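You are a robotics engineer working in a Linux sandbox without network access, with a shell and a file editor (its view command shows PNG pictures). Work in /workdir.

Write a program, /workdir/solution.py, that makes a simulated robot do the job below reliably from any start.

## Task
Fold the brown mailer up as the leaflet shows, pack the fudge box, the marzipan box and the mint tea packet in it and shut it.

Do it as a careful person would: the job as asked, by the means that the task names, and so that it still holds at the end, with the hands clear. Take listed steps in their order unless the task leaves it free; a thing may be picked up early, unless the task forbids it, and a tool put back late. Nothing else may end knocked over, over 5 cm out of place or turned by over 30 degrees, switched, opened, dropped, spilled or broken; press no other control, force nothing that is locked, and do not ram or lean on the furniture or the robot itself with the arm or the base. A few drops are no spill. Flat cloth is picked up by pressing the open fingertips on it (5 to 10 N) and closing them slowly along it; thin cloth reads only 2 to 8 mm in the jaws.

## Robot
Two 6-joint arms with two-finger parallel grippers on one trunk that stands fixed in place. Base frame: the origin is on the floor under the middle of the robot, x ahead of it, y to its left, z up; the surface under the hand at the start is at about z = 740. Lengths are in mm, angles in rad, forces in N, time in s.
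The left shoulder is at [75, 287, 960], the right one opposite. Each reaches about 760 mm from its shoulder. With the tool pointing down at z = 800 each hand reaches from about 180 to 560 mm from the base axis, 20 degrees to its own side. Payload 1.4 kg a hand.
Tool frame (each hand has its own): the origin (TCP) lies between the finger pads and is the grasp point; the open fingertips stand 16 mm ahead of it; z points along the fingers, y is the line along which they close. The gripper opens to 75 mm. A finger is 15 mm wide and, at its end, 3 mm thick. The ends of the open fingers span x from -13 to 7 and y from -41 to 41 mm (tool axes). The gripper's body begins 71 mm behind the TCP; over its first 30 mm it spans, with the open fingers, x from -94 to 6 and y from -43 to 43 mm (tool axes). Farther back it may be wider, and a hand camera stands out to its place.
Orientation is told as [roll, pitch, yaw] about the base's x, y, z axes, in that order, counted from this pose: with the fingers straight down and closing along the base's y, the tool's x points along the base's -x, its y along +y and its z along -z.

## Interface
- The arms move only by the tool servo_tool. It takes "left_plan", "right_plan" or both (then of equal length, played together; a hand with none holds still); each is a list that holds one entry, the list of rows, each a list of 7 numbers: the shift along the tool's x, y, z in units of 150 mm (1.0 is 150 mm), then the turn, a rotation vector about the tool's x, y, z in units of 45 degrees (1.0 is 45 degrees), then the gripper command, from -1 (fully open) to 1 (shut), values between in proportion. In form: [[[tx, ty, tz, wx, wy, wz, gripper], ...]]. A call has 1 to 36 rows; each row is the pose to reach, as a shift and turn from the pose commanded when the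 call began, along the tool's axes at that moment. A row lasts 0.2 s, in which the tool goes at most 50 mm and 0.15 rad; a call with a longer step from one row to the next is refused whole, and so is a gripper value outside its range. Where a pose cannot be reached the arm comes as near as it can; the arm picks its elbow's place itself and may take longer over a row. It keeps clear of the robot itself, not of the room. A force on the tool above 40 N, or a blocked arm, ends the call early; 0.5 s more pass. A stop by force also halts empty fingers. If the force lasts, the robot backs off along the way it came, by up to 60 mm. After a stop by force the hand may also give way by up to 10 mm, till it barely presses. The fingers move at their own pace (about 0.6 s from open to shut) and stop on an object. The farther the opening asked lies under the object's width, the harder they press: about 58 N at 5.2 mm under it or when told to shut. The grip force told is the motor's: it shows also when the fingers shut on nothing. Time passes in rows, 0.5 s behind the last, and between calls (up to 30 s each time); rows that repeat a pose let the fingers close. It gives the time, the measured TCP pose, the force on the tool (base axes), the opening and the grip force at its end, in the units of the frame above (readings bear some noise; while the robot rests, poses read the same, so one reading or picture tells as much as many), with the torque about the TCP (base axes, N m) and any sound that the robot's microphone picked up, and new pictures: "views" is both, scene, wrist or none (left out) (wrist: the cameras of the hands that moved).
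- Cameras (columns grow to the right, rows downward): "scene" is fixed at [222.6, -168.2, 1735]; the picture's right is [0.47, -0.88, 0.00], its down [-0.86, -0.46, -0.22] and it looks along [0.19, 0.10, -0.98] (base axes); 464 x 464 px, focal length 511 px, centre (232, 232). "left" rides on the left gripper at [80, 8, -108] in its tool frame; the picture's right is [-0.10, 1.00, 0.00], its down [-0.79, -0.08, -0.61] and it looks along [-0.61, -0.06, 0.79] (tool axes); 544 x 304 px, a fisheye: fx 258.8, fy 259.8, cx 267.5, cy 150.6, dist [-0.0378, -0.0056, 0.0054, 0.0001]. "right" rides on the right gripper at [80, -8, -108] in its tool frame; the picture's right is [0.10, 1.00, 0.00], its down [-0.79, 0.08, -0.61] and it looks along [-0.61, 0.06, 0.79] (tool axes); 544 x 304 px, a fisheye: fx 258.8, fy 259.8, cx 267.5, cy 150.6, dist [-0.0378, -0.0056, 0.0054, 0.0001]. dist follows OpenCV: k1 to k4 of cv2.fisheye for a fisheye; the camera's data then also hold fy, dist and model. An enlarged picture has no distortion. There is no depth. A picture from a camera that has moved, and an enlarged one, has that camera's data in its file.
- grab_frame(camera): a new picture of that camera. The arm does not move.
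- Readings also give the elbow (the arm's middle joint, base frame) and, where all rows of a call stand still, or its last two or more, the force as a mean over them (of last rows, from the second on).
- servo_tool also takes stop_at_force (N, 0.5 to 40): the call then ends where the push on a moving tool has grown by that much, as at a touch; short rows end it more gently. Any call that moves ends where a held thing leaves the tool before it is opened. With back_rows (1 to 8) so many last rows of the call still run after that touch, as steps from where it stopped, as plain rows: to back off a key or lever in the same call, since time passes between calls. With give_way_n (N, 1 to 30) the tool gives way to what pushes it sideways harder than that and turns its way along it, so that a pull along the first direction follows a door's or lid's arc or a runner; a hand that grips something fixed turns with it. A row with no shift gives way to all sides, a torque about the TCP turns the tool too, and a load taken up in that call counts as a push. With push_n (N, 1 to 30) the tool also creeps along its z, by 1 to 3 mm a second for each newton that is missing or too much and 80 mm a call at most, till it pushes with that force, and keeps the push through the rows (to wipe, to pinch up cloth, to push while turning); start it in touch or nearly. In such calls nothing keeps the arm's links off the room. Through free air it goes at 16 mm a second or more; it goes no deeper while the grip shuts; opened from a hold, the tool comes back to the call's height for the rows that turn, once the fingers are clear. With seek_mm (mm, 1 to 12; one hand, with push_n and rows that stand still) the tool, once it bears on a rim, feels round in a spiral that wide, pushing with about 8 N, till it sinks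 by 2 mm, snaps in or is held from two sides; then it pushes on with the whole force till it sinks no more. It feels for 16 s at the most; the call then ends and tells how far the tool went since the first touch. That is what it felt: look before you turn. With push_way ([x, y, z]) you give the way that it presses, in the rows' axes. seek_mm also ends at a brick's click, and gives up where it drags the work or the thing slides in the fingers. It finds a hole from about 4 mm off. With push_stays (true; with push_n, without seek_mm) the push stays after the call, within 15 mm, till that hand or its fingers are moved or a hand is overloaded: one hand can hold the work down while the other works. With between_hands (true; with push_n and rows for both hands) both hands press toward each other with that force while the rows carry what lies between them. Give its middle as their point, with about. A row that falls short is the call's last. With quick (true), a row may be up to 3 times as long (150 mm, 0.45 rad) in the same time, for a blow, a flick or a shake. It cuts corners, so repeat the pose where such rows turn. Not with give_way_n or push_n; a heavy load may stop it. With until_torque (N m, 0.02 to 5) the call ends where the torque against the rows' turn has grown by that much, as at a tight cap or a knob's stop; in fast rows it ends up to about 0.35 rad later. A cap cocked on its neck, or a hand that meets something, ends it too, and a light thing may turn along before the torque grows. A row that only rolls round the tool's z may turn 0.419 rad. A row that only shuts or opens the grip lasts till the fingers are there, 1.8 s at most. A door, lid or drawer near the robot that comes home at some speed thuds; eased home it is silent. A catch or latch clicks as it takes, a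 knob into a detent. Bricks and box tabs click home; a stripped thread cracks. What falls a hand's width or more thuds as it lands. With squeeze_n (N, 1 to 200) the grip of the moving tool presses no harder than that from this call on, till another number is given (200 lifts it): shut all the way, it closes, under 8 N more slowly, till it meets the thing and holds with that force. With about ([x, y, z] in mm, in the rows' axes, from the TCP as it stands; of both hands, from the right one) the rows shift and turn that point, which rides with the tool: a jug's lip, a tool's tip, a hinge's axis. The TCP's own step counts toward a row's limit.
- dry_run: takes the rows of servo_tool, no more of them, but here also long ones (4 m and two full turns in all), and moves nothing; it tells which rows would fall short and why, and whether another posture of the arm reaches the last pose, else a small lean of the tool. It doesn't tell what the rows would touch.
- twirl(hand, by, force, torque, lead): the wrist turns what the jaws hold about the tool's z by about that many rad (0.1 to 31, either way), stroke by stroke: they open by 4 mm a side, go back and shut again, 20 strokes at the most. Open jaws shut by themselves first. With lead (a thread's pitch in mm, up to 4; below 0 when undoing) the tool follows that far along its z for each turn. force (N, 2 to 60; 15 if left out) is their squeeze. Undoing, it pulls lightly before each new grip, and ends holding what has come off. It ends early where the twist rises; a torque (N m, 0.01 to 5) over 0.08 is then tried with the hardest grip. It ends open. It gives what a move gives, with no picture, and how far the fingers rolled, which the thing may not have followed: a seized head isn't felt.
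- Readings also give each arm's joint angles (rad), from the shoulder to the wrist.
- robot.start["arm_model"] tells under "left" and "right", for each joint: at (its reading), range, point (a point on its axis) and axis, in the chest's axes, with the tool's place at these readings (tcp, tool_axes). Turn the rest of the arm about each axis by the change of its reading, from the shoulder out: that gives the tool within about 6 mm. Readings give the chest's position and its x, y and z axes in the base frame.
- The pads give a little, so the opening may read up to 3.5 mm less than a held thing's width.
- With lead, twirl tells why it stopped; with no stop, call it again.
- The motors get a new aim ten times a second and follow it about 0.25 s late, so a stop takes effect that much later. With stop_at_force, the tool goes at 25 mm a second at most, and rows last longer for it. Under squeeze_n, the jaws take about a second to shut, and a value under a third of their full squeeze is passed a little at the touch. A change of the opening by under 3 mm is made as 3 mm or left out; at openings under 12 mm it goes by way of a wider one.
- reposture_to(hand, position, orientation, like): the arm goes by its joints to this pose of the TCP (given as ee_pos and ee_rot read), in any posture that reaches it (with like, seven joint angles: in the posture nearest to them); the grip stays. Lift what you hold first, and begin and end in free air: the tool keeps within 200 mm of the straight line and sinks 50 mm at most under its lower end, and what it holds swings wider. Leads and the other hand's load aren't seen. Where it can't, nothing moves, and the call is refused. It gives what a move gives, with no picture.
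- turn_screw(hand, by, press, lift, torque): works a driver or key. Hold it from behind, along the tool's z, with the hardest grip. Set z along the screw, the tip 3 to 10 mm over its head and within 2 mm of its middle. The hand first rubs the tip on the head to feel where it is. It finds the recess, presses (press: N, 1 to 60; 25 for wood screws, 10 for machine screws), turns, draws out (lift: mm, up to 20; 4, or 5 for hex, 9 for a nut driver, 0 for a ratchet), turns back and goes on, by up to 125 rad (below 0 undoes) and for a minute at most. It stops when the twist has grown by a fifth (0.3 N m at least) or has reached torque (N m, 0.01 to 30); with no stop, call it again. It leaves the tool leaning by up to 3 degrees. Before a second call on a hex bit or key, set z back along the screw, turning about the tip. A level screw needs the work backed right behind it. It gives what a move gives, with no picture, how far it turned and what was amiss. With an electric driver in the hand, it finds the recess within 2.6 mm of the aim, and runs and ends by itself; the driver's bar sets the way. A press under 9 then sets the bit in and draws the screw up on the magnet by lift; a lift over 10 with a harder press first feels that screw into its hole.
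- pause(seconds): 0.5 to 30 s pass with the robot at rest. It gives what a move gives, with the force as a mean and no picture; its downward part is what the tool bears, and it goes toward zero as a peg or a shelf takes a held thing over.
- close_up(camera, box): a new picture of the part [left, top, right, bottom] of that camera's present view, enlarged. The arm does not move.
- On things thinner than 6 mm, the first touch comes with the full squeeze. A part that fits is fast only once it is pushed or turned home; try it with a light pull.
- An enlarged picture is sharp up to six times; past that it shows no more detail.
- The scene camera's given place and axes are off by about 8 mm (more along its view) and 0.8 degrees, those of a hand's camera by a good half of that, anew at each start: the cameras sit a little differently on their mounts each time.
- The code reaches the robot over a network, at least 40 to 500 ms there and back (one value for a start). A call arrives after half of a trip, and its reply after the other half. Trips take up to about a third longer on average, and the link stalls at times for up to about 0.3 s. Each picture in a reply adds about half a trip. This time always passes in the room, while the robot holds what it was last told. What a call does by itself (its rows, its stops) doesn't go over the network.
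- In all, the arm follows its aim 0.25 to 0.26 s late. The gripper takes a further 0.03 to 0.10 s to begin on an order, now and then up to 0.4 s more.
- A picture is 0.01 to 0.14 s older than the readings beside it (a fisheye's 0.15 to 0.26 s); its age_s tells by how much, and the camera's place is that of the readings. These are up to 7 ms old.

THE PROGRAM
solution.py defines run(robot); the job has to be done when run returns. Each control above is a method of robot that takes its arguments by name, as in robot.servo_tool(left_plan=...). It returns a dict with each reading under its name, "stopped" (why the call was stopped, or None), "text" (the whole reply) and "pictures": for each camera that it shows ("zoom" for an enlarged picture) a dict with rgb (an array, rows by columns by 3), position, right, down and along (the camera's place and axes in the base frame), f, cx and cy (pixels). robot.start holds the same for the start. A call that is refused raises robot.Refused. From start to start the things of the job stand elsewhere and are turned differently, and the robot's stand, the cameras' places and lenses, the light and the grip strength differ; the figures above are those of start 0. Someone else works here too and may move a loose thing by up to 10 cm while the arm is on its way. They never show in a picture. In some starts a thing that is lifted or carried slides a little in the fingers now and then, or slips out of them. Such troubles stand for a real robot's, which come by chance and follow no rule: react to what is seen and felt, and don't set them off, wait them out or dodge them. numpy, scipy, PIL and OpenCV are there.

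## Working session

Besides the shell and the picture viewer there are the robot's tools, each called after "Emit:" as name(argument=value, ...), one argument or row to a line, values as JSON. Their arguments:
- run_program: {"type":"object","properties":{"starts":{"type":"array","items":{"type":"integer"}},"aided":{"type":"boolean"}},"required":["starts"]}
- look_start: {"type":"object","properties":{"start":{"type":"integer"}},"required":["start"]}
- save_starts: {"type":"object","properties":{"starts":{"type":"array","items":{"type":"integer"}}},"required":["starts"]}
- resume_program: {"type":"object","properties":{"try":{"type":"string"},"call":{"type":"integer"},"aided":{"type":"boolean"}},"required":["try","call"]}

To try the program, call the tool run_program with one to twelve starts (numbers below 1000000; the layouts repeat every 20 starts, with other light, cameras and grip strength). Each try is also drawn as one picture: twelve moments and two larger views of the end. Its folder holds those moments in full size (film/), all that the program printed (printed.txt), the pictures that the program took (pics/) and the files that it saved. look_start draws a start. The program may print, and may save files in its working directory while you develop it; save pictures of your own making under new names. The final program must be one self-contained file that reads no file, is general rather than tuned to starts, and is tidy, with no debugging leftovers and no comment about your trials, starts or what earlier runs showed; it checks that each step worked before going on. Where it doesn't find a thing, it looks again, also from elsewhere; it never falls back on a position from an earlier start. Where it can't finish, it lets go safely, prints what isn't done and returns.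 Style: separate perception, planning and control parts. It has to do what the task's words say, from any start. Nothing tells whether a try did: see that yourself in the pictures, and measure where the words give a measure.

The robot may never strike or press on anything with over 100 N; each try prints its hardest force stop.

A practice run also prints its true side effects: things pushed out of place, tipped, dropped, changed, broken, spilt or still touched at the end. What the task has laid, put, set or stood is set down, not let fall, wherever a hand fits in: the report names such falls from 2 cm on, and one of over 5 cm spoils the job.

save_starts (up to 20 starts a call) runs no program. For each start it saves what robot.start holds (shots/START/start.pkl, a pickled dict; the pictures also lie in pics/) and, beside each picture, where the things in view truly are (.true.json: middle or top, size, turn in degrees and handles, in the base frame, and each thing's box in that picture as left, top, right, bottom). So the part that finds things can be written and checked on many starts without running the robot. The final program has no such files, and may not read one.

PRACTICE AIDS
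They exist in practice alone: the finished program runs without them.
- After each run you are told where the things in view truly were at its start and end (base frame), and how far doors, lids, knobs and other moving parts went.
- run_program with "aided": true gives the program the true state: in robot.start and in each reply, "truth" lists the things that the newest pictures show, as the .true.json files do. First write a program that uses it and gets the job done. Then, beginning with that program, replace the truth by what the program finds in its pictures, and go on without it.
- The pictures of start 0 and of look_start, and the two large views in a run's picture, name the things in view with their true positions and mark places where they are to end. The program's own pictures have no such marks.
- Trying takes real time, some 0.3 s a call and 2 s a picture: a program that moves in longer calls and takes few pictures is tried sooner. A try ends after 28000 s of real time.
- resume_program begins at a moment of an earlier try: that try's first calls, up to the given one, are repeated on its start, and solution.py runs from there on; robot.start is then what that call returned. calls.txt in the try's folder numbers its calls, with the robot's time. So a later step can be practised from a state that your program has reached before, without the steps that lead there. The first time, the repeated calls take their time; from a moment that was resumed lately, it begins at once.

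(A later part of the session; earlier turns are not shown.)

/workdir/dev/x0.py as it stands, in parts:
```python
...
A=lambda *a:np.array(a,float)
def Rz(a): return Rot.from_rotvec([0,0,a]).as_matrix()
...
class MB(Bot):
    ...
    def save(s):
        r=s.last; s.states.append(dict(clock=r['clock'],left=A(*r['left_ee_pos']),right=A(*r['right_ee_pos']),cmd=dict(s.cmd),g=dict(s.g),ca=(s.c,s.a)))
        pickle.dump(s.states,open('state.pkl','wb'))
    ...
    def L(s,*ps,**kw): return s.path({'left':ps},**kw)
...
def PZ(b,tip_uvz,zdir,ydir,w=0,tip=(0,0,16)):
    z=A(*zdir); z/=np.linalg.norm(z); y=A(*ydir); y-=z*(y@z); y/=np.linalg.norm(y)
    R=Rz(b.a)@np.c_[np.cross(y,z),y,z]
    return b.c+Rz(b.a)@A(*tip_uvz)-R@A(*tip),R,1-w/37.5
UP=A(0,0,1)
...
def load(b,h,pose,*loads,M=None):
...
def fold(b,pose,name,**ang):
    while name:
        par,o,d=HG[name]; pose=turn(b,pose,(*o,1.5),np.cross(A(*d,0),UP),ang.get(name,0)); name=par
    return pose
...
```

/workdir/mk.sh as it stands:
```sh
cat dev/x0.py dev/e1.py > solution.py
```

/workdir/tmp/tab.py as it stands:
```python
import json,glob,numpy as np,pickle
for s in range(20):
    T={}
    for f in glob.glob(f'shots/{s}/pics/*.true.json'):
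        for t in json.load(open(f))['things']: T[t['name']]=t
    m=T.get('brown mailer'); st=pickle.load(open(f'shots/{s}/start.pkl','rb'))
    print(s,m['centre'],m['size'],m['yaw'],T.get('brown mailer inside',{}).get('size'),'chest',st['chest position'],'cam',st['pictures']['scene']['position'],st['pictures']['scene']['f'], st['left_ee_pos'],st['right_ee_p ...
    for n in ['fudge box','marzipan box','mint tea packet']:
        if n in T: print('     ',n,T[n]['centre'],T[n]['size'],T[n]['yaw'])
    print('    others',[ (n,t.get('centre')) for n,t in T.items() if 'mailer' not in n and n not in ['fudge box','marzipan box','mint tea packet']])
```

View /workdir/start0/pics/000_scene.png

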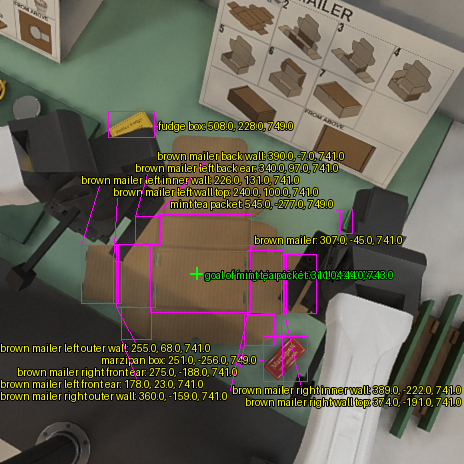

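```bash
cd /workdir; python3 -c "
from PIL import Image
im=Image.open('tmp/blank.png'); print(im.size); im.resize((im.size[0]//2,im.size[1]//2)).save('tmp/a.png')"; python3 tmp/tab.py; ./lg 036 200
```

```text
(1500, 1350)
0 [307.0, -45.0, 741.0] [186.0, 118.0, 3.0] -65.0 [142.0, 91.0] chest [0.1, -0.1, 959.9] cam [ 222.6 -168.2 1735. ] 510.8 [262.4, 74.5, 1015.8] [307.4, -249.0, 1021.0]
      fudge box [508.0, 228.0, 749.0] [82.0, 42.0, 18.0] -31.0
      marzipan box [251.0, -256.0, 749.0] [78.0, 36.0, 18.0] -16.0
      mint tea packet [545.0, -277.0, 749.0] [74.0, 44.0, 18.0] 94.0
    others [('long slat', [361.0, -403.0, 770.0])]
1 [379.0, 29.0, 741.0] [186.0, 118.0, 3.0] -77.0 [142.0, 91.0] chest [0.2, -0.0, 960.0] cam [ 118.  -262.6 2052.2] 637.4 [304.5, 142.6, 982.7] [287.9, -169.1, 1017.1]
      fudge box [516.0, 246.0, 749.0] [82.0, 42.0, 18.0] -25.0
      marzipan box [363.0, -273.0, 749.0] [78.0, 36.0, 18.0] 38.0
      mint tea packet [530.0, -155.0, 749.0] [74.0, 44.0, 18.0] 134.0
    others []
2 [343.0, 41.0, 741.0] [186.0, 118.0, 3.0] -59.0 [142.0, 91.0] chest [0.1, 0.2, 959.9] cam [ 218.8  -71.6 1737.5] 492.1 [350.9, 181.7, 952.0] [318.1, -103.1, 952.6]
      fudge box [593.0, 267.0, 749.0] [82.0, 42.0, 18.0] -36.0
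      marzipan box [282.0, -226.0, 749.0] [78.0, 36.0, 18.0] 26.0
      mint tea packet [597.0, -202.0, 749.0] [74.0, 44.0, 18.0] -40.0
    others []
3 [354.0, 169.0, 741.0] [186.0, 118.0, 3.0] -89.0 [142.0, 91.0] chest [-0.1, -0.0, 960.1] cam [ 207.5  -12.1 1698.4] 534.6 [297.8, 259.6, 951.5] [270.1, -51.7, 951.6]
      fudge box [527.0, 356.0, 749.0] [82.0, 42.0, 18.0] -118.0
      marzipan box [283.0, -158.0, 749.0] [78.0, 36.0, 18.0] 78.0
      mint tea packet [540.0, -65.0, 749.0] [74.0, 44.0, 18.0] 156.0
    others []
4 [273.0, -35.0, 741.0] [186.0, 118.0, 3.0] -98.0 [142.0, 91.0] chest [0.1, -0.1, 960.0] cam [ 187.5 -291.  1695.5] 440.1 [327.0, 79.6, 951.7] [324.3, -226.5, 1004.9]
      fudge box [462.0, 206.0, 749.0] [82.0, 42.0, 18.0] -149.0
      marzipan box [268.0, -323.0, 749.0] [78.0, 36.0, 18.0] 18.0
      mint tea packet [535.0, -264.0, 749.0] [74.0, 44.0, 18.0] -9.0
    others []
5 [386.0, 24.0, 741.0] [186.0, 118.0, 3.0] -97.0 [142.0, 91.0] chest [0.0, 0.1, 960.2] cam [ 316.7  -61.8 1738.6] 433.9 [267.7, 447.0, 970.8] [299.0, -148.7, 987.5]
      fudge box [598.0, 234.0, 749.0] [82.0, 42.0, 18.0] -13.0
      marzipan box [415.0, -254.0, 749.0] [78.0, 36.0, 18.0] -15.0
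      mint tea packet [544.0, -218.0, 749.0] [74.0, 44.0, 18.0] 103.0
    others [('waste strainer', [361.0, 481.0, 765.0]), ('waste bowl', [361.0, 571.0, 780.0]), ('thumb screw', [451.0, 481.0, 779.0]), ('waste gasket', [451.0, 571.0, 765.0]), ('long slat', [461.0, -353.0, 770.0])]
6 [379.0, 117.0, 741.0] [186.0, 118.0, 3.0] -91.0 [142.0, 91.0] chest [-0.0, 0.3, 959.9] cam [ 126.6 -253.4 1989.3] 637.4 [349.4, 186.5, 951.7] [270.4, -45.5, 951.9]
      fudge box [489.0, 316.0, 749.0] [82.0, 42.0, 18.0] -178.0
      marzipan box [330.0, -158.0, 749.0] [78.0, 36.0, 18.0] -39.0
      mint tea packet [574.0, -136.0, 749.0] [74.0, 44.0, 18.0] 32.0
    others []
7 [377.0, -80.0, 741.0] [186.0, 118.0, 3.0] -100.0 [142.0, 91.0] chest [0.2, 0.1, 960.0] cam [ 282.2 -235.2 1712. ] 576.4 [268.6, 48.8, 1003.6] [304.5, -252.1, 1012.8]
      fudge box [580.0, 123.0, 749.0] [82.0, 42.0, 18.0] 114.0
      marzipan box [288.0, -367.0, 749.0] [78.0, 36.0, 18.0] 175.0
      mint tea packet [508.0, -307.0, 749.0] [74.0, 44.0, 18.0] 89.0
    others [('long slat', [411.0, -453.0, 770.0])]
8 [378.0, 103.0, 741.0] [186.0, 118.0, 3.0] -75.0 [142.0, 91.0] chest [-0.0, -0.0, 959.9] cam [ 295.5  -75.8 1677.8] 494.8 [313.8, 242.5, 951.3] [271.7, -39.0, 951.6]
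      fudge box [491.0, 356.0, 749.0] [82.0, 42.0, 18.0] -148.0
      marzipan box [360.0, -174.0, 749.0] [78.0, 36.0, 18.0] 133.0
      mint tea packet [566.0, -54.0, 749.0] [74.0, 44.0, 18.0] -12.0
    others []
9 [409.0, 113.0, 741.0] [186.0, 118.0, 3.0] -93.0 [142.0, 91.0] chest [0.0, -0.0, 960.0] cam [ 298.4  164.2 1711.3] 381.9 [306.0, 132.9, 990.3] [317.9, -105.3, 987.5]
      fudge box [565.0, 299.0, 749.0] [82.0, 42.0, 18.0] -146.0
      marzipan box [415.0, -169.0, 749.0] [78.0, 36.0, 18.0] -38.0
      mint tea packet [585.0, -213.0, 749.0] [74.0, 44.0, 18.0] -86.0
    others []
10 [364.0, 125.0, 741.0] [186.0, 118.0, 3.0] -120.0 [142.0, 91.0] chest [0.1, 0.1, 959.9] cam [ 141.6 -153.2 1664.3] 479.8 [357.3, 172.0, 951.7] [325.7, -78.4, 952.2]
      fudge box [589.0, 270.0, 749.0] [82.0, 42.0, 18.0] -163.0
      marzipan box [470.0, -220.0, 749.0] [78.0, 36.0, 18.0] 108.0
      mint tea packet [611.0, -172.0, 749.0] [74.0, 44.0, 18.0] 5.0
    others []
11 [304.0, 7.0, 741.0] [186.0, 118.0, 3.0] -108.0 [142.0, 91.0] chest [-0.1, 0.1, 960.1] cam [ 201.6  -78.  1720.5] 386.8 [319.5, 100.8, 951.7] [357.4, -169.3, 952.1]
      fudge box [536.0, 249.0, 749.0] [82.0, 42.0, 18.0] 174.0
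      marzipan box [294.0, -283.0, 749.0] [78.0, 36.0, 18.0] 28.0
      mint tea packet [545.0, -217.0, 749.0] [74.0, 44.0, 18.0] 127.0
    others []
12 [315.0, 97.0, 741.0] [186.0, 118.0, 3.0] -89.0 [142.0, 91.0] chest [0.1, -0.0, 959.9] cam [ 227.8 -211.3 1662.4] 414.4 [298.7, 150.5, 973.7] [325.3, -77.5, 952.3]
      fudge box [535.0, 305.0, 749.0] [82.0, 42.0, 18.0] -120.0
      marzipan box [308.0, -214.0, 749.0] [78.0, 36.0, 18.0] 102.0
      mint tea packet [496.0, -128.0, 749.0] [74.0, 44.0, 18.0] -164.0
    others []
13 [328.0, 97.0, 741.0] [186.0, 118.0, 3.0] -97.0 [142.0, 91.0] chest [0.0, 0.0, 960.1] cam [ 254.4 -258.9 1647.9] 446.7 [308.0, 129.7, 989.1] [317.1, -109.5, 951.8]
      fudge box [485.0, 295.0, 749.0] [82.0, 42.0, 18.0] 16.0
      marzipan box [394.0, -239.0, 749.0] [78.0, 36.0, 18.0] -155.0
      mint tea packet [445.0, -132.0, 749.0] [74.0, 44.0, 18.0] 156.0
    others [('long slat', [361.0, -303.0, 770.0])]
14 [377.0, 0.0, 741.0] [186.0, 118.0, 3.0] -91.0 [142.0, 91.0] chest [0.0, -0.0, 959.9] cam [ 129.4  869.4 1659.9] 637.4 [327.8, 74.3, 951.9] [282.3, -178.4, 1010.5]
      fudge box [493.0, 189.0, 749.0] [82.0, 42.0, 18.0] -62.0
      marzipan box [529.0, -185.0, 749.0] [78.0, 36.0, 18.0] 147.0
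      mint tea packet [635.0, -224.0, 749.0] [74.0, 44.0, 18.0] 154.0
    others []
15 [287.0, 115.0, 741.0] [186.0, 118.0, 3.0] -102.0 [142.0, 91.0] chest [-0.1, 0.1, 960.0] cam [ 194.3  -46.9 1710.7] 512.6 [298.0, 155.5, 982.7] [272.9, -35.6, 998.1]
      fudge box [471.0, 314.0, 749.0] [82.0, 42.0, 18.0] -77.0
      marzipan box [359.0, -109.0, 749.0] [78.0, 36.0, 18.0] -67.0
      mint tea packet [455.0, -166.0, 749.0] [74.0, 44.0, 18.0] -180.0
    others []
16 [295.0, 8.0, 741.0] [186.0, 118.0, 3.0] -90.0 [142.0, 91.0] chest [-0.0, 0.1, 960.0] cam [  18.5 -293.4 2037.6] 637.4 [309.3, 126.8, 951.8] [356.2, -172.1, 951.8]
      fudge box [430.0, 204.0, 749.0] [82.0, 42.0, 18.0] -57.0
      marzipan box [438.0, -231.0, 749.0] [78.0, 36.0, 18.0] 13.0
      mint tea packet [538.0, -221.0, 749.0] [74.0, 44.0, 18.0] -44.0
    others []
17 [408.0, -32.0, 741.0] [186.0, 118.0, 3.0] -55.0 [142.0, 91.0] chest [-0.1, -0.1, 960.0] cam [ 240.8 -171.2 1845.7] 508.7 [317.6, 106.2, 951.7] [253.2, -467.3, 1014.5]
      fudge box [329.0, 350.0, 749.0] [82.0, 42.0, 18.0] 2.0
      marzipan box [629.0, -128.0, 749.0] [78.0, 36.0, 18.0] 79.0
      mint tea packet [623.0, -234.0, 749.0] [74.0, 44.0, 18.0] -176.0
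    others [('short slat', [411.0, -343.0, 770.0]), ('long slat', [411.0, -383.0, 770.0])]
18 [300.0, 17.0, 741.0] [186.0, 118.0, 3.0] -105.0 [142.0, 91.0] chest [-0.1, -0.1, 959.9] cam [  -4.7 -189.4 1804.1] 586.2 [309.1, 126.4, 986.4] [328.2, -522.8, 951.3]
      fudge box [450.0, 346.0, 749.0] [82.0, 42.0, 18.0] 5.0
      marzipan box [438.0, -219.0, 749.0] [78.0, 36.0, 18.0] 7.0
      mint tea packet [623.0, -167.0, 749.0] [74.0, 44.0, 18.0] -157.0
    others [('short slat', [411.0, -343.0, 770.0]), ('long slat', [411.0, -383.0, 770.0]), ('slat stand', [411.0, -363.0, 752.0])]
19 [313.0, 92.0, 741.0] [186.0, 118.0, 3.0] -63.0 [142.0, 91.0] chest [0.1, -0.1, 960.1] cam [  42.4  642.4 1432.1] 433.3 [301.8, 142.8, 979.8] [320.6, -95.4, 978.7]
      fudge box [516.0, 329.0, 749.0] [82.0, 42.0, 18.0] 91.0
      marzipan box [465.0, -176.0, 749.0] [78.0, 36.0, 18.0] 3.0
      mint tea packet [355.0, -215.0, 749.0] [74.0, 44.0, 18.0] -143.0
    others []
1 R[-52 -434 244] r1 F[-4 2 -3] w75/0
2 L[98 117 62] r2 F[-8 1 0] w75/0
3 L[93 115 14] r1 F[0 0 2] w75/0
4 L[91 115 -2] r2 F[-4 1 23] w75/0
5 L[90 113 -3] r3 F[-3 5 26] w61/16 M[387 27 742]-7 t0
6 L[91 115 6] r2 F[2 1 25] w52/8 Lbear=16 M[386 24 742]-8 t0
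7 L[90 110 17] r8 F[-1 -3 26] w51/10 Lbear=41 M[386 24 742]-8 t0
8 L[101 114 32] r1 F[1 -1 1] w75/0 Lbear=18 M[387 23 742]-8 t0
9 L[87 116 20] r1 F[-5 1 2] w68/0
10 L[84 117 0] r2 F[-6 2 17] w68/0
11 L[79 113 10] r4 F[-2 8 31] w23/48 Lbear=42 M[387 22 742]-8 t0
12 L[80 108 24] r22 F[0 5 21] w16/16 Lbear=53 M[387 22 742]-8 t0 {'left hand out of reach, approached as far as the arm can': "row 3 (row 3: the arm can't take that pose from this posture; short by 4.
```

View /workdir/tmp/a.png

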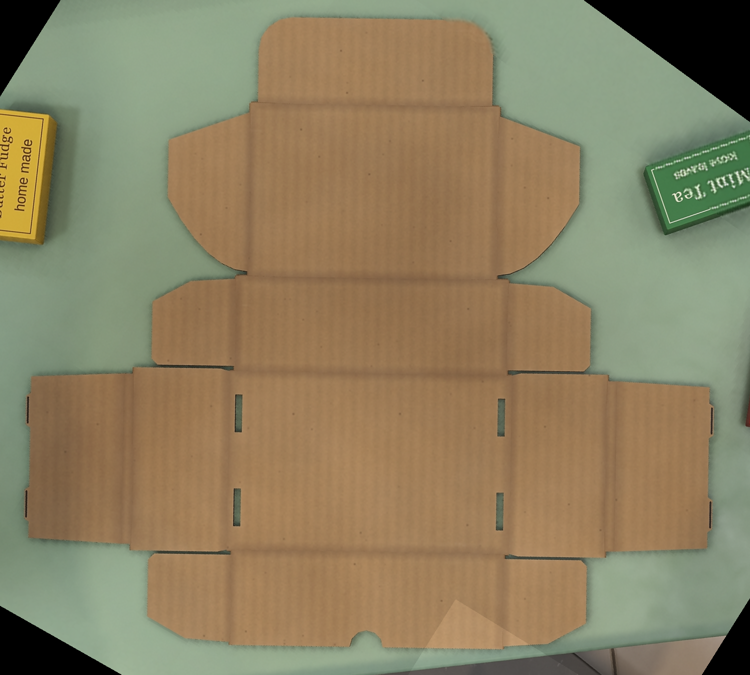

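```bash
cd /workdir
cat > dev/e1.py <<'E'
def main(robot,B):
    b=MB(robot); P=b.P; B.append(b)
    h='left'
    def J(w,t,a,d=25,sp=12,u=88):
        s=np.radians(sp)
        return fold(b,PZ(b,(u,89.8+d,1.5),(-np.sin(s),-np.cos(s),0),(0,0,-1),w),'Lbear',Lbear=a,bW=t)
    sh=lambda p,*d:(p[0]+Rz(b.a)@A(*d),p[1],p[2])
    p=J(46,0,42)
    b.L(sh(p,0,45,50),sh(p,0,45,3),hold=1,views='wrist')
    b.L(sh(p,0,0,2),step=12,hold=1,views='wrist')
    b.L(J(30,0,42),J(15,0,42),J(0,0,42),hold=3,views='wrist')
    H=A(59,75,1.5)
    Q=lambda t,a,N=10,M=0: load(b,h,J(0,t,a),(-N*UP,H),M=(0,-M,0))
    b.L(Q(0,60,6),Q(0,75,8),hold=1,views='wrist')
    for ts in ((10,),(20,30),(40,50,60)):
        b.L(*[Q(t,75,12,0.3) for t in ts],hold=1,views='wrist')
    robot.pause(seconds=6)
    b.L(Q(45,75,6),Q(32,70,3),hold=1,views='wrist')
    b.L(J(40,32,60),J(40,32,60,90),hold=1,views='both')
E
sh mk.sh
```

```text
(no output)
```

Emit:
resume_program(
  try="036_start5",
  call=8,
  aided=true,
)

```text
start 5: the program ran to its end; ended at 23 s after 1 calls; force stops 0; side effects: none; picture: runs/037_start5/film.png
truly, at the start (base frame, mm): brown mailer middle [386.0, 24.0, 741.0], turned -97.0 degrees; fudge box middle [598.0, 234.0, 749.0], turned -13.0 degrees; brown mailer inside top [390.0, 23.0, 743.0], turned -97.0 degrees; marzipan box middle [415.0, -254.0, 749.0], turned -15.0 degrees; mint tea packet middle [544.0, -218.0, 749.0], turned 103.0 degrees; waste strainer middle [361.0, 481.0, 765.0], turned -90.0 degrees; waste bowl middle [361.0, 571.0, 780.0], turned -90.0 degrees; brown mailer right inner wall middle [362.0, -169.0, 741.0], turned to 0.0 degrees (shut 90.0, open 0.0); brown mailer right front ear middle [283.0, -80.0, 741.0], turned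 to -0.0 degrees (shut 90.0, open 0.0); brown mailer right wall top middle [366.0, -135.0, 741.0], turned to 0.0 degrees (shut 90.0, open 0.0); brown mailer right outer wall middle [370.0, -100.0, 741.0], turned to -0.0 degrees (shut 90.0, open 0.0); thumb screw middle [451.0, 481.0, 779.0], turned -90.0 degrees; brown mailer right back ear middle [460.0, -103.0, 741.0], turned to 0.0 degrees (shut 90.0, open 0.0); waste gasket middle [451.0, 571.0, 765.0], turned -90.0 degrees; brown mailer front wall middle [297.0, 35.0, 741.0], turned to 0.0 degrees (shut 90.0, open 0.0); long slat middle [461.0, -353.0, 770.0], turned -180.0 degrees
truly, at the end (base frame, mm): brown mailer middle [387.0, 23.0, 742.0], turned -98.0 degrees; fudge box middle [598.0, 234.0, 749.0], turned -13.0 degrees; brown mailer inside top [391.0, 23.0, 743.0], turned -98.0 degrees; marzipan box middle [415.0, -254.0, 749.0], turned -15.0 degrees; mint tea packet middle [544.0, -218.0, 749.0], turned 103.0 degrees; brown mailer left back ear middle [492.0, 125.0, 750.0], turned to 18.2 degrees (shut 90.0, open 0.0); brown mailer left wall top middle [409.0, 182.0, 742.0], turned to -0.0 degrees (shut 90.0, open 0.0); brown mailer left inner wall middle [414.0, 215.0, 742.0], turned to -0.0 degrees (shut 90.0, open 0.0); brown mailer left outer wall middle [405.0, 147.0, 742.0], turned to 0.0 degrees (shut 90.0, open 0.0); brown mailer left lid wing middle [580.0, 102.0, 742.0], turned to 0.2 degrees (shut 90.0, open 0.0); brown mailer back wall middle [477.0, 11.0, 742.0], turned to -0.0 degrees (shut 90.0, open 0.0); brown mailer lid middle [565.0, -2.0, 742.0], turned to 0.1 degrees (shut 90.0, open 0.0); brown mailer left front ear middle [315.0, 151.0, 742.0], turned to 0.0 degrees (shut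 90.0, open 0.0); brown mailer tuck flap middle [649.0, -14.0, 742.0], turned to -0.0 degrees (shut 90.0, open 0.0); brown mailer front wall middle [298.0, 36.0, 742.0], turned to -0.0 degrees (shut 90.0, open 0.0); brown mailer right back ear middle [459.0, -104.0, 742.0], turned to 0.0 degrees (shut 90.0, open 0.0)
truly, parts that move: brown mailer right inner wall turns from 90 (shut) to 0 (open) degrees: 0 at the start, 0 to 0 on the way, 0 at the end; brown mailer right front ear turns from 90 (shut) to 0 (open) degrees: -0 at the start, -0 to -0 on the way, -0 at the end; brown mailer right wall top turns from 90 (shut) to 0 (open) degrees: 0 at the start, 0 to 0 on the way, 0 at the end; brown mailer right outer wall turns from 90 (shut) to 0 (open) degrees: -0 at the start, -0 to -0 on the way, -0 at the end; brown mailer right back ear turns from 90 (shut) to 0 (open) degrees: 0 at the start, 0 to 0 on the way, 0 at the end; brown mailer front wall turns from 90 (shut) to 0 (open) degrees: 0 at the start, 0 to 0 on the way, -0 at the end; brown mailer left inner wall turns from 90 (shut) to 0 (open) degrees: 0 at the start, 0 to 0 on the way, -0 at the end; brown mailer left back ear turns from 90 (shut) to 0 (open) degrees: 0 at the start, 0 to 40.9 on the way, 18.2 at the end
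```

```bash
cd /workdir; ./lg "" 200
```

```text
resume 0.5 036_
9 L[93 149 58] r13 F[-10 -1 0] w46/0 Lbear=18 M[387 23 742]-8 t0 {'left hand out of reach, approached as far as the arm can': 'row 9 (row 9: joint 4 at its end (1 is at the shoulder); short by 4.0 mm
```

```bash
cd /workdir; python3 -c "
import pickle,numpy as np
np.set_printoptions(precision=3,suppress=True,linewidth=200)
s=pickle.load(open('shots/5/start.pkl','rb'))
print([k for k in s])
for h in ('left','right'):
    m=s['arm_model'][h]
    for i in range(7): print(h,m['at'][i],m['range'][i],m['point'][i],m['axis'][i])
    print(m['tcp'],m['tool_axes'])
print({k:(v if k!='rgb' else v.shape) for k,v in s['pictures']['left'].items()})
"; cat tmp/fitcol.py | head -50; ls runs/037_start5 runs/037_start5/pics
```

```text
['stopped', 'text', 'clock', 'left_ee_pos', 'left_ee_rot', 'left_wrist_force', 'left_wrist_torque', 'left_width', 'left_finger_force', 'left_joint angles', 'left_elbow', 'right_ee_pos', 'right_ee_rot', 'right_wrist_force', 'right_wrist_torque', 'right_width', 'right_finger_force', 'right_joint angles', 'right_elbow', 'chest position', 'chest axes', 'pictures', 'arm_model']
left -0.52412 [-2.58309, 3.01942] [60.0, 300.0, -40.9] [0.0, 0.0, -1.0]
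left 0.07749 [-1.53589, 2.05949] [77.3, 310.0, 0.0] [-0.5005, 0.8657, 0.0]
left 0.0 [0.0, 0.0] [77.3, 310.0, 0.0] [0.0, 0.0, 0.0]
left 1.78285 [0.03491, 3.05433] [95.0, 320.2, 263.2] [-0.5005, 0.8657, 0.0]
left 1.28439 [-1.53589, 1.53589] [313.1, 446.3, 250.7] [-0.5005, 0.8657, 0.0]
left 1.5797 [0.03491, 3.10669] [347.1, 466.0, 176.6] [0.8657, 0.5005, -0.0034]
left -0.51435 [-2.05949, 2.05949] [312.7, 446.4, 141.4] [0.0073, -0.006, 1.0]
[267.7, 446.8, 10.7] [[-0.9999, -0.0099, 0.0073], [-0.0099, 0.9999, 0.006], [-0.0073, 0.006, -1.0]]
right 0.4873 [-2.58309, 3.01942] [60.0, -300.0, -40.9] [0.0, 0.0, 1.0]
right 0.18047 [-1.53589, 2.05949] [77.7, -290.6, 0.0] [-0.4682, 0.8836, 0.0]
right 0.0 [0.0, 0.0] [77.7, -290.6, 0.0] [0.0, 0.0, 0.0]
right 1.59837 [0.03491, 3.05433] [119.5, -268.4, 259.7] [-0.4682, 0.8836, 0.0]
right 1.35664 [-1.53589, 1.53589] [342.3, -150.4, 267.8] [-0.4682, 0.8836, 0.0]
right 1.56207 [0.03491, 3.10669] [377.6, -131.7, 194.1] [-0.8836, -0.4682, -0.0061]
right 0.47997 [-2.05949, 2.05949] [342.8, -149.8, 158.5] [0.0013, 0.0105, -0.9999]
[298.9, -148.8, 27.5] [[-1.0, -0.0073, -0.0014], [-0.0074, 0.9999, 0.0105], [0.0013, 0.0105, -0.9999]]
{'position': array([ 188.6,  453.1, 1079.1]), 'right': array([0.089, 0.996, 0.004]), 'down': array([ 0.792, -0.073,  0.606]), 'along': array([ 0.604, -0.05 , -0.795]), 'f': 258.8, 'cx': 267.5, 'cy': 150.6, 'fy': 259.8, 'dist': array([-0.038, -0.006,  0.005,  0.   ]), 'model': 'fisheye', 'age_s': 0.179, 'rgb': (304, 544, 3)}
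import pickle,numpy as np
from scipy.optimize import least_squares
np.set_printoptions(precision=0,suppress=True,linewidth=200)
arm,body=pickle.load(open('/workdir/tmp/col.pkl','rb'))
def pack(F): return [np.array([f[i] for f in F]) for i in range(3)]
F1,F2=pack([a[0] for a in arm]),pack([a[1] for a in arm])
def S(F,x):
    p,R,pts=F; H=x[:-4].reshape(-1,4); H=np.r_[H,H*[1,-1,1,1]]
    c=[p[:,None]+np.einsum('nij,kj->nki',R,H[:,:3]),pts[:,3:4]+np.linspace(0,1,10)[None,:,None]*(pts[:,2:3]-pts[:,3:4]),pts[:,4:5],pts[:,5:6]]
    return np.concatenate(c,1),np.r_[H[:,3],x[-4],[x[-3]]*9,x[-2],x[-1]]
def gap(x,T=2):
    (c1,r1),(c2,r2)=S(F1,x),S(F2,x)
    d=(np.linalg.norm(c1[:,:,None]-c2[:,None],axis=3)-r1[:,None]-r2).reshape(len(c1),-1); m=d.min(1)
    return m if not T else m-T*np.log(np.exp(-(d-m[:,None])/T).sum(1))
x0=np.r_[0,10,0,20, -20,20,-40,25, -70,25,-75,35, -15,25,-85,35, 85,5,-125,35, -44,10,-130,45, 30,5,-110,30, 50,45,45,45.]
x=x0
for T in (8,3,0):
    r=least_squares(lambda x:np.r_[gap(x,T),(x-x0)*0.15],x,loss='soft_l1',f_scale=3,max_nfev=30); x=r.x
print(x[:-4].reshape(-1,4),x[-4:]); e=gap(x,0); print(len(e),np.percentile(e,[0,2,10,50,90,98,100]))
np.save('/workdir/tmp/colx.npy',x)
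FB=pack([b[0] for b in body]); c,rr=S(FB,x)
def bgap(y):
    dx=c[...,0]-y[0]; dz=np.maximum(np.maximum(c[...,2]-y[2],y[1]-c[...,2]),0)
    return (np.hypot(np.maximum(dx,0),dz)+np.minimum(dx,0)*(dz==0)-rr).min(1)
r=least_squares(bgap,[150,870,920.],loss='soft_l1',f_scale=3); print(r.x,np.percentile(bgap(r.x),[0,2,10,50,90,98,100]))
runs/037_start5:
calls.txt
film
film.png
log.txt
pics
printed.txt
rec.pkl
solution.py
state.pkl

runs/037_start5/pics:
012_left.json
012_left.png
013_left.json
013_left.png
```

```bash
cd /workdir; ls runs/036_start5/film runs/036_start5/pics; python3 -c "
from PIL import Image
import glob
f=sorted(glob.glob('runs/037_start5/film/*'))
a=Image.open(f[-1]); print(a.size,f[-1])
b=Image.open('runs/037_start5/pics/013_left.png')
W=Image.new('RGB',(a.size[0]+544,max(a.size[1],608))); W.paste(a,(0,0)); W.paste(b,(a.size[0],0)); W.paste(Image.open(sorted(glob.glob('runs/036_start5/pics/*left.png'))[0]),(a.size[0],304)); W.save('tmp/a.png')"
```

```text
runs/036_start5/film:
00_0s.png
01_0s.png
02_6s.png
03_6s.png
04_11s.png
05_11s.png
06_19s.png
07_19s.png
08_24s.png
09_24s.png
10_28s.png
11_28s.png

runs/036_start5/pics:
000_left.json
000_left.png
000_right.json
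000_right.png
000_scene.json
000_scene.png
006_left.json
006_left.png
008_left.json
008_left.png
009_left.json
009_left.png
011_left.json
011_left.png
015_left.json
015_left.png
016_left.json
016_left.png
(640, 400) runs/037_start5/film/11_23s.png
```

View /workdir/tmp/a.png

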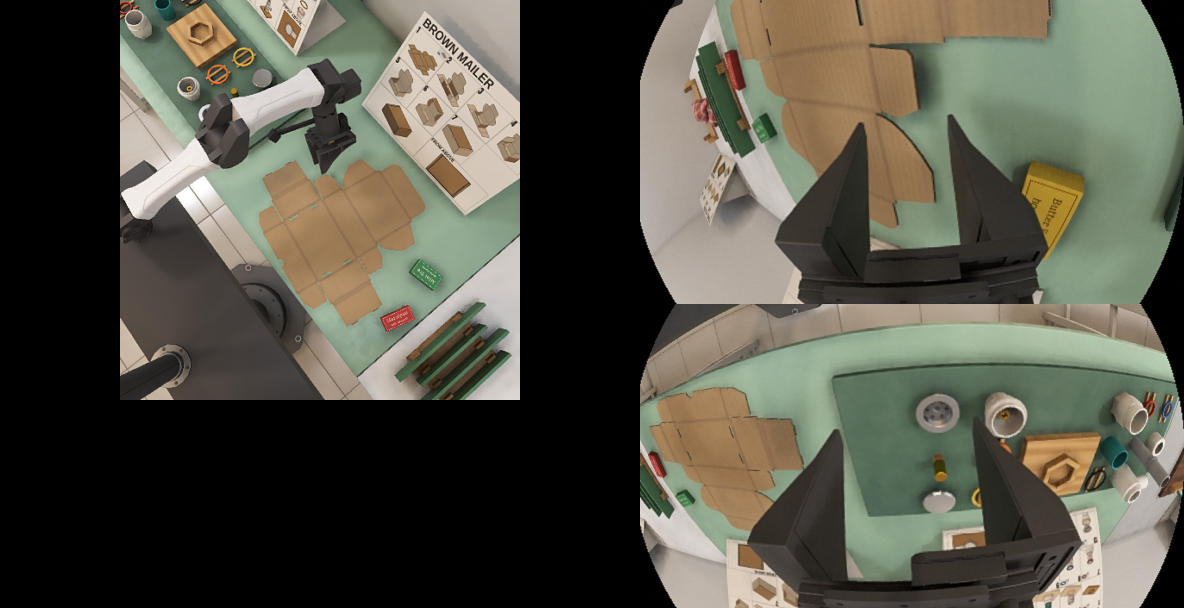

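```bash
mkdir -p /workdir/src; cd /workdir; cat > src/a_geometry.py <<'E'
"""Fold the brown mailer, pack three things in it and shut it.

Lengths are in mm, forces in N and angles in degrees unless a name says otherwise.
A pose is a 4 x 4 matrix.
"""
import cv2
import numpy as np
from scipy import ndimage
from scipy.spatial.transform import Rotation

# ---------------------------------------------------------------- geometry

X, Y, UP = np.eye(3)
TABLE_Z = 740.0
FINGERS_DOWN = np.diag([-1.0, 1.0, -1.0])
SIDE = {"left": 1, "right": -1}
OTHER = {"left": "right", "right": "left"}


def vec(*values):
    return np.array(values, float)


def unit(v):
    return np.asarray(v, float) / np.linalg.norm(v)


def sin(deg):
    return np.sin(np.radians(deg))


def cos(deg):
    return np.cos(np.radians(deg))


def wrap(deg, period=360.0):
    return (deg + period / 2) % period - period / 2


def rotation(rotvec):
    return cv2.Rodrigues(np.asarray(rotvec, float))[0]


def rotvec_of(matrix):
    return Rotation.from_matrix(matrix[:3, :3]).as_rotvec()


def pose(matrix=np.eye(3), position=(0, 0, 0)):
    out = np.eye(4)
    out[:3, :3] = matrix
    out[:3, 3] = position
    return out


def shift(*offset):
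    return pose(position=np.ravel(offset))


def turn(axis, deg, through=(0, 0, 0)):
    """The motion that turns about a line."""
    matrix = rotation(unit(axis) * np.radians(deg))
    return pose(matrix, through - matrix @ through)


def inverse(t):
    return pose(t[:3, :3].T, -t[:3, :3].T @ t[:3, 3])


def apply(t, points):
    return np.asarray(points, float) @ t[:3, :3].T + t[:3, 3]


def blend(a, b, part):
    matrix = a[:3, :3] @ rotation(part * rotvec_of(a[:3, :3].T @ b[:3, :3]))
    return pose(matrix, a[:3, 3] + part * (b[:3, 3] - a[:3, 3]))


def on_table(x, y, yaw):
    return shift(x, y, TABLE_Z) @ turn(UP, yaw)


def yaw_of(t):
    return np.degrees(np.arctan2(t[1, 0] - t[0, 1], t[0, 0] + t[1, 1]))


def tool_pose(point, along, closing, tool_point=(0, 0, 16)):
    """The tool pose that puts tool_point at point, with the fingers pointing along a direction."""
    z = unit(along)
    y = unit(closing - z * np.dot(closing, z))
    matrix = np.column_stack([np.cross(y, z), y, z])
    return pose(matrix, point - matrix @ tool_point)
E
cat > src/c_arm.py <<'E'


# ---------------------------------------------------------------- the robot's build

JOINTS = [0, 1, 3, 4, 5, 6]
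STIFFNESS = vec(320, 320, 320, 15, 15, 10)
TRUNK_FRONT, TRUNK_TOP = 140.0, 862.0


class Arm:
    """Kinematics of one arm."""

    def __init__(self, start, hand):
        model = start["arm_model"][hand]
        chest = vec(*start["chest position"])
        self.at = np.array(model["at"], float)[JOINTS]
        self.range = np.array(model["range"], float)[JOINTS]
        self.points = np.array(model["point"], float)[JOINTS] + chest
        self.axes = np.array([unit(model["axis"][j]) for j in JOINTS])
        self.tool = pose(Rotation.from_matrix(np.array(model["tool_axes"], float).T).as_matrix(), model["tcp"] + chest)
        self.home = vec(0, 0, 1, 1, 1, 0) * np.pi / 2
        self.home_tool, points, axes = self.forward(self.home)
        self.signs = np.sign([axes[0, 2], axes[4, 0], axes[5, 2]])
        self.shoulder = points[0]
        self.wrist_in_tool = vec(0, 0, self.home_tool[2, 3] - points[4, 2])
        chain = np.array([points[0], points[1], points[2], points[3], apply(self.home_tool, self.wrist_in_tool)])
        links = np.diff(chain, axis=0)
        self.links = links[:, 0] + 1j * links[:, 2]

    def forward(self, q):
        """The tool's pose, and each joint's point and axis."""
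        t, points, axes = np.eye(4), [], []
        for point, axis, angle in zip(self.points, self.axes, q - self.at):
            points.append(apply(t, point))
            axes.append(t[:3, :3] @ axis)
            t = t @ turn(axis, np.degrees(angle), point)
        return t @ self.tool, np.array(points), np.array(axes)

    def solve(self, t):
        """The joint angles for a pose, and their least distance (rad) to a limit: below 0 out of reach."""
        wrist = apply(t, self.wrist_in_tool) - self.shoulder
        azimuth = np.arctan2(wrist[1], wrist[0])
        m = rotation(-azimuth * UP) @ t[:3, :3] @ self.home_tool[:3, :3].T
        pitch = np.arctan2(m[0, 2], m[2, 2])
        swing, roll = -np.arcsin(np.clip(m[1, 2], -1, 1)), np.arctan2(m[1, 0], m[1, 1])
        base, upper, fore, last = self.links
        goal = np.hypot(wrist[0], wrist[1]) + 1j * wrist[2] - base - last * np.exp(-1j * pitch)
        bend = (abs(goal) ** 2 - abs(upper) ** 2 - abs(fore) ** 2) / (2 * abs(upper * fore))
        elbow = np.arccos(np.clip(bend, -1, 1)) + np.angle(fore / upper)
        lift = np.angle((upper + fore * np.exp(-1j * elbow)) / goal)
        q = self.home + vec(self.signs[0] * azimuth, lift, elbow, pitch - lift - elbow,
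                            self.signs[1] * swing, self.signs[2] * roll)
        return q, min((q - self.range[:, 0]).min(), (self.range[:, 1] - q).min(), 3 * (0.97 - bend))

    def loaded(self, t, force, at, moment):
        """The pose to command so that the soft joints, held at t, exert a force and a moment (N m)."""
        q, _ = self.solve(t)
        here, points, axes = self.forward(q)
        torque = np.cross(axes, at - points) @ force / 1000 + axes @ moment
        return self.forward(q + torque / STIFFNESS)[0] @ inverse(here) @ t

    def balls(self, t):
        """Balls (centre, radius) that cover the hand, the wrist and the forearm."""
        _, points, _ = self.forward(self.solve(t)[0])
        forearm = np.linspace(points[3], points[2], 6)[1:]
        centres = np.vstack([apply(t, HAND_BALLS[:, :3]), points[3], points[4], forearm])
        return centres, np.r_[HAND_BALLS[:, 3], 59, 49, [30] * 5]


def hand_corners(width):
    """Corners of the fingers, the gripper's body and its camera, in the tool's axes."""
    finger = [(-7, 0, 16), (6, 0, 16), (-7, 2.5, 16), (6, 2.5, 16), (-38, 7, -17), (6, 7, -17),
              (-55, 14, -38), (-95, 24, -57), (6, 24, -60)]
    fingers = [(x, s * (width / 2 + y), z) for x, y, z in finger for s in (1, -1)]
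    body = [(x, y, z) for x in (-100, 6) for y in (-45, 45) for z in (-71, -110)]
    camera = [(x, y, z) for x in (70, 100) for y in (-28, 28) for z in (-108, -142)]
    return np.array(fingers + body + camera, float)


HAND_BALLS = np.array([(x, s * y, z, r) for x, y, z, r in BALLS for s in (1, -1)], float)
E
python3 - <<'E'
import numpy as np
x=np.load('/workdir/tmp/colx.npy'); print(x[:-4].reshape(-1,4).round().astype(int).tolist(),x[-4:].round())
E
```

```text
[[-13, 39, 16, 6], [9, 40, -54, 11], [-76, 39, -61, 8], [-8, 23, -85, 8], [105, 0, -126, -3], [-58, 24, -135, 17], [36, 0, -115, 0]] [59. 28. 49.  0.]
```

```bash
cd /workdir; python3 - <<'E'
import re
s=open('src/c_arm.py').read()
i=s.index('\n    def balls'); j=s.index('\n\ndef hand_corners'); s=s[:i]+s[j:]
s=s[:s.index('\n\nHAND_BALLS')]
open('src/c_arm.py','w').write(s)
E
cat tmp/rect.py | head -40; cat shots/5/pics/000_scene.true.json | python3 -c "
import json,sys
for t in json.load(sys.stdin):
    if 'mailer' in str(t.get('name')): print({k:v for k,v in t.items() if k not in ('box',)})
" | cut -c1-330 | head -8
```

```text
import pickle,numpy as np,cv2
rec,Z=pickle.load(open('runs/003_start5/rec.pkl','rb'))
def proj(p,X):
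    d=X-p['position']; x=d@p['right'];y=d@p['down'];z=d@p['along']
    return p['f']*x/z+p['cx'],p['f']*y/z+p['cy']
S=3
def rect(c,a,z=742):
    u=np.arange(310,-140,-1/S); v=np.arange(250,-250,-1/S)
    U,V=np.meshgrid(u,v,indexing='ij')
    X=np.stack([c[0]+np.cos(a)*U-np.sin(a)*V,c[1]+np.sin(a)*U+np.cos(a)*V,0*U+z],-1)
    out=np.zeros(U.shape+(3,),np.uint8)
    for zz in [Z[12]]+Z[:12]:
        p=zz['pictures']['zoom']; x,y=proj(p,X)
        im=cv2.remap(p['rgb'],x.astype('f')-.5,y.astype('f')-.5,cv2.INTER_LINEAR)
        m=(x>5)&(y>5)&(x<458)&(y<458); out[m]=im[m]
    return out
if __name__=='__main__':
    print({k:v for k,v in Z[0]['pictures']['zoom'].items() if k!='rgb'}, {k:v for k,v in rec[0]['pictures']['scene'].items() if k!='rgb'})
    o=rect([386,24],np.radians(-7))
    cv2.imwrite('tmp/blank.png',o[...,::-1])
    for k in range(-240,310,20):
        cv2.line(o,(0,int((310-k)*S)),(12,int((310-k)*S)),(255,255,255)); cv2.putText(o,str(k),(14,int((310-k)*S)),0,.4,(255,255,255))
        cv2.line(o,(int((250-k)*S),0),(int((250-k)*S),12),(255,255,255)); cv2.putText(o,str(k),(int((250-k)*S),24),0,.4,(255,255,255))
    cv2.imwrite('tmp/a.png',o[...,::-1])Traceback (most recent call last):
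  File "<string>", line 4, in <module>
    if 'mailer' in str(t.get('name')): print({k:v for k,v in t.items() if k not in ('box',)})
                       ^^^^^
AttributeError: 'str' object has no attribute 'get'
```

```bash
cd /workdir; cat > src/b_mailer.py <<'E'


# ---------------------------------------------------------------- the mailer's build
# Mailer axes: u towards the lid, v to the left, z up from the table. Panels are given as they lie flat.

CARD = 3.0
BASE_U, BASE_V = 59.0, 93.2
EAR_V, WING_V = 89.8, 82.4
WALL_TOP_V, INNER_V, SIDE_EDGE_V = 156.2, 163.1, 223.0
FRONT_EDGE_U, LID_U, FLAP_U, FLAP_EDGE_U = -121.0, 122.0, 235.0, 290.0


class Panel:
    """A flat piece of the blank, hinged to its parent along a crease."""

    def __init__(self, parent, crease, outward, outline):
        self.parent = parent
        self.crease = vec(*crease, CARD / 2)
        self.outward = vec(*outward, 0)
        self.axis = np.cross(self.outward, UP)
        self.outline = np.array(outline, float)
        if cv2.contourArea(self.outline.astype(np.float32), True) < 0:
            self.outline = self.outline[::-1]


def both_halves(half):
    return half + [(u, -v) for u, v in reversed(half)]


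def build_panels():
    notch = [(FRONT_EDGE_U + 10.5 * sin(a), 10.5 * cos(a)) for a in (0, 36, 72)]
    panels = {
        "base": Panel(None, (0, 0), (1, 0), both_halves([(-BASE_U, BASE_V), (BASE_U, BASE_V)])),
        "front": Panel("base", (-BASE_U, 0), (-1, 0), both_halves([(-BASE_U, EAR_V), (FRONT_EDGE_U, EAR_V)] + notch)),
        "back": Panel("base", (BASE_U, 0), (1, 0), both_halves([(BASE_U, EAR_V), (LID_U, EAR_V)])),
        "lid": Panel("back", (LID_U, 0), (1, 0), both_halves([(LID_U, WING_V), (FLAP_U, WING_V)])),
        "flap": Panel("lid", (FLAP_U, 0), (1, 0), both_halves([(FLAP_U, 77), (272, 77), (281, 74.5), (287.5, 68),
                                                               (FLAP_EDGE_U, 59)])),
    }
    ear = [(61.5, EAR_V), (61.5, 139), (66, 144), (102.5, 144), (117, 120), (119.5, EAR_V)]
    wing = [(124, WING_V), (130, 100), (150, 122), (174, 135), (213, 135), (229, WING_V)]
    outer = [(-61, BASE_V), (-61, WALL_TOP_V), (61, WALL_TOP_V), (61, BASE_V)]
    top = [(-61, WALL_TOP_V), (-61, INNER_V), (61, INNER_V), (61, WALL_TOP_V)]
    inner = [(-57, INNER_V), (-54, SIDE_EDGE_V), (54, SIDE_EDGE_V), (57, INNER_V)]
    for side, s in SIDE.items():
        for name, parent, crease_u, crease_v, outline in (
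                ("front ear", "front", -90, EAR_V, [(-u, v) for u, v in ear]),
                ("back ear", "back", 90, EAR_V, ear),
                ("wing", "lid", 180, WING_V, wing),
                ("outer", "base", 0, BASE_V, outer),
                ("top", f"{side} outer", 0, WALL_TOP_V, top),
                ("inner", f"{side} top", 0, INNER_V, inner)):
            panels[f"{side} {name}"] = Panel(parent, (crease_u, s * crease_v), (0, s), [(u, s * v) for u, v in outline])
    return panels


PANELS = build_panels()


def folded(name, angles):
    """The motion that takes a panel from flat to its place at these crease angles, in the mailer's axes."""
    t = np.eye(4)
    while PANELS[name].parent:
        panel = PANELS[name]
        t = turn(panel.axis, angles.get(name, 0.0), panel.crease) @ t
        name = panel.parent
    return t
E
cat > dev/lib.py <<'E'
import sys,glob,pickle,os
for f in sorted(glob.glob('/workdir/src/*.py')): exec(compile(open(f).read(),f,'exec'),globals())
np.set_printoptions(precision=2,suppress=True,linewidth=200)
START=pickle.load(open('/workdir/shots/5/start.pkl','rb'))
ARMS={h:Arm(START,h) for h in SIDE}
E
cat > tmp/t.py <<'E'
exec(open('/workdir/dev/lib.py').read())
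rng=np.random.default_rng(0)
for h,a in ARMS.items():
    e=[]
    for i in range(300):
        q=a.home+rng.uniform(-1,1,6)*[1,.7,.9,.5,1.2,1.5]-[0,0,0,.6,0,0]
        t=a.forward(q)[0]; q2,m=a.solve(t); e.append(np.abs(q2-q).max())
    print(h,np.percentile(e,[50,90,100]),a.links,a.wrist_in_tool,a.signs)
im=cv2.imread('tmp/blank.png')
for n,p in PANELS.items():
    P=np.c_[738-3*p.outline[:,1],925-3*p.outline[:,0]]
    cv2.polylines(im,[(P*16).astype(np.int32)],True,(255,0,0),1,cv2.LINE_AA,4)
cv2.imwrite('tmp/a.png',im[20:1320,30:800])
E
python3 tmp/t.py
```

```text
left [0.14 0.46 4.16] [ 19.98 +40.9j   -0.01+263.99j 245.01 +59.95j -43.99 -73.98j] [   0.      0.   -166.34] [-1.  1.  1.]
right [0.13 0.5  4.39] [ 20.04 +40.9j   -0.05+263.98j 245.01 +60.j   -44.02 -73.94j] [   0.     0.  -166.3] [ 1. -1. -1.]
```

View /workdir/tmp/a.png

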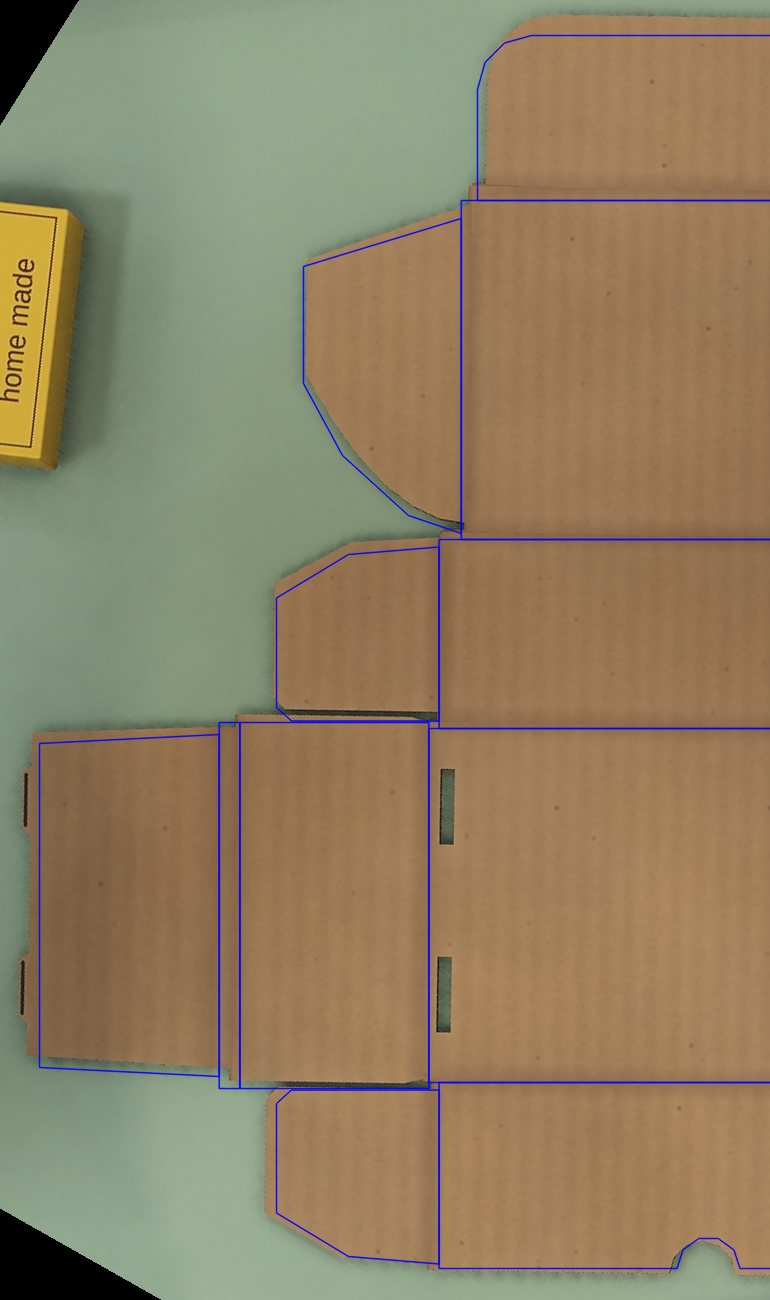

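```bash
cd /workdir; python3 - <<'E'
s=open('src/c_arm.py').read()
s=s.replace("self.wrist_in_tool = vec(0, 0, self.home_tool[2, 3] - points[4, 2])","wrist = vec(points[5, 0], points[5, 1], points[4, 2])\n        self.wrist_in_tool = apply(inverse(self.home_tool), wrist)")
s=s.replace("chain = np.array([points[0], points[1], points[2], points[3], apply(self.home_tool, self.wrist_in_tool)])\n        links = np.diff(chain, axis=0)","links = np.diff(np.vstack([points[:4], wrist]), axis=0)")
open('src/c_arm.py','w').write(s)
E
python3 tmp/t.py; sed -n 1,60p tmp/kp.py | head -5; cat runs/037_start5/calls.txt | tail -3 | cut -c1-300
```

```text
left [0.   0.   4.23] [ 19.98 +40.9j   -0.01+263.99j 245.01 +59.95j   0.05 -73.98j] [ -44.04   -0.06 -166.35] [-1.  1.  1.]
right [0.   0.   3.98] [ 20.04 +40.9j   -0.05+263.98j 245.01 +60.j     0.05 -73.94j] [ -44.07    0.05 -166.31] [ 1. -1. -1.]
import sys,glob,os; os.chdir('/workdir/tmp'); sys.path.insert(0,'/workdir/dev')
from x0 import *
st,rec=pickle.load(open(sorted(glob.glob('/workdir/runs/*'))[-1]+'/rec.pkl','rb'))
np.set_printoptions(precision=2)
D=[];T=[]
7 18.7 s servo_tool
8 20.3 s servo_tool
9 22.7 s servo_tool
```

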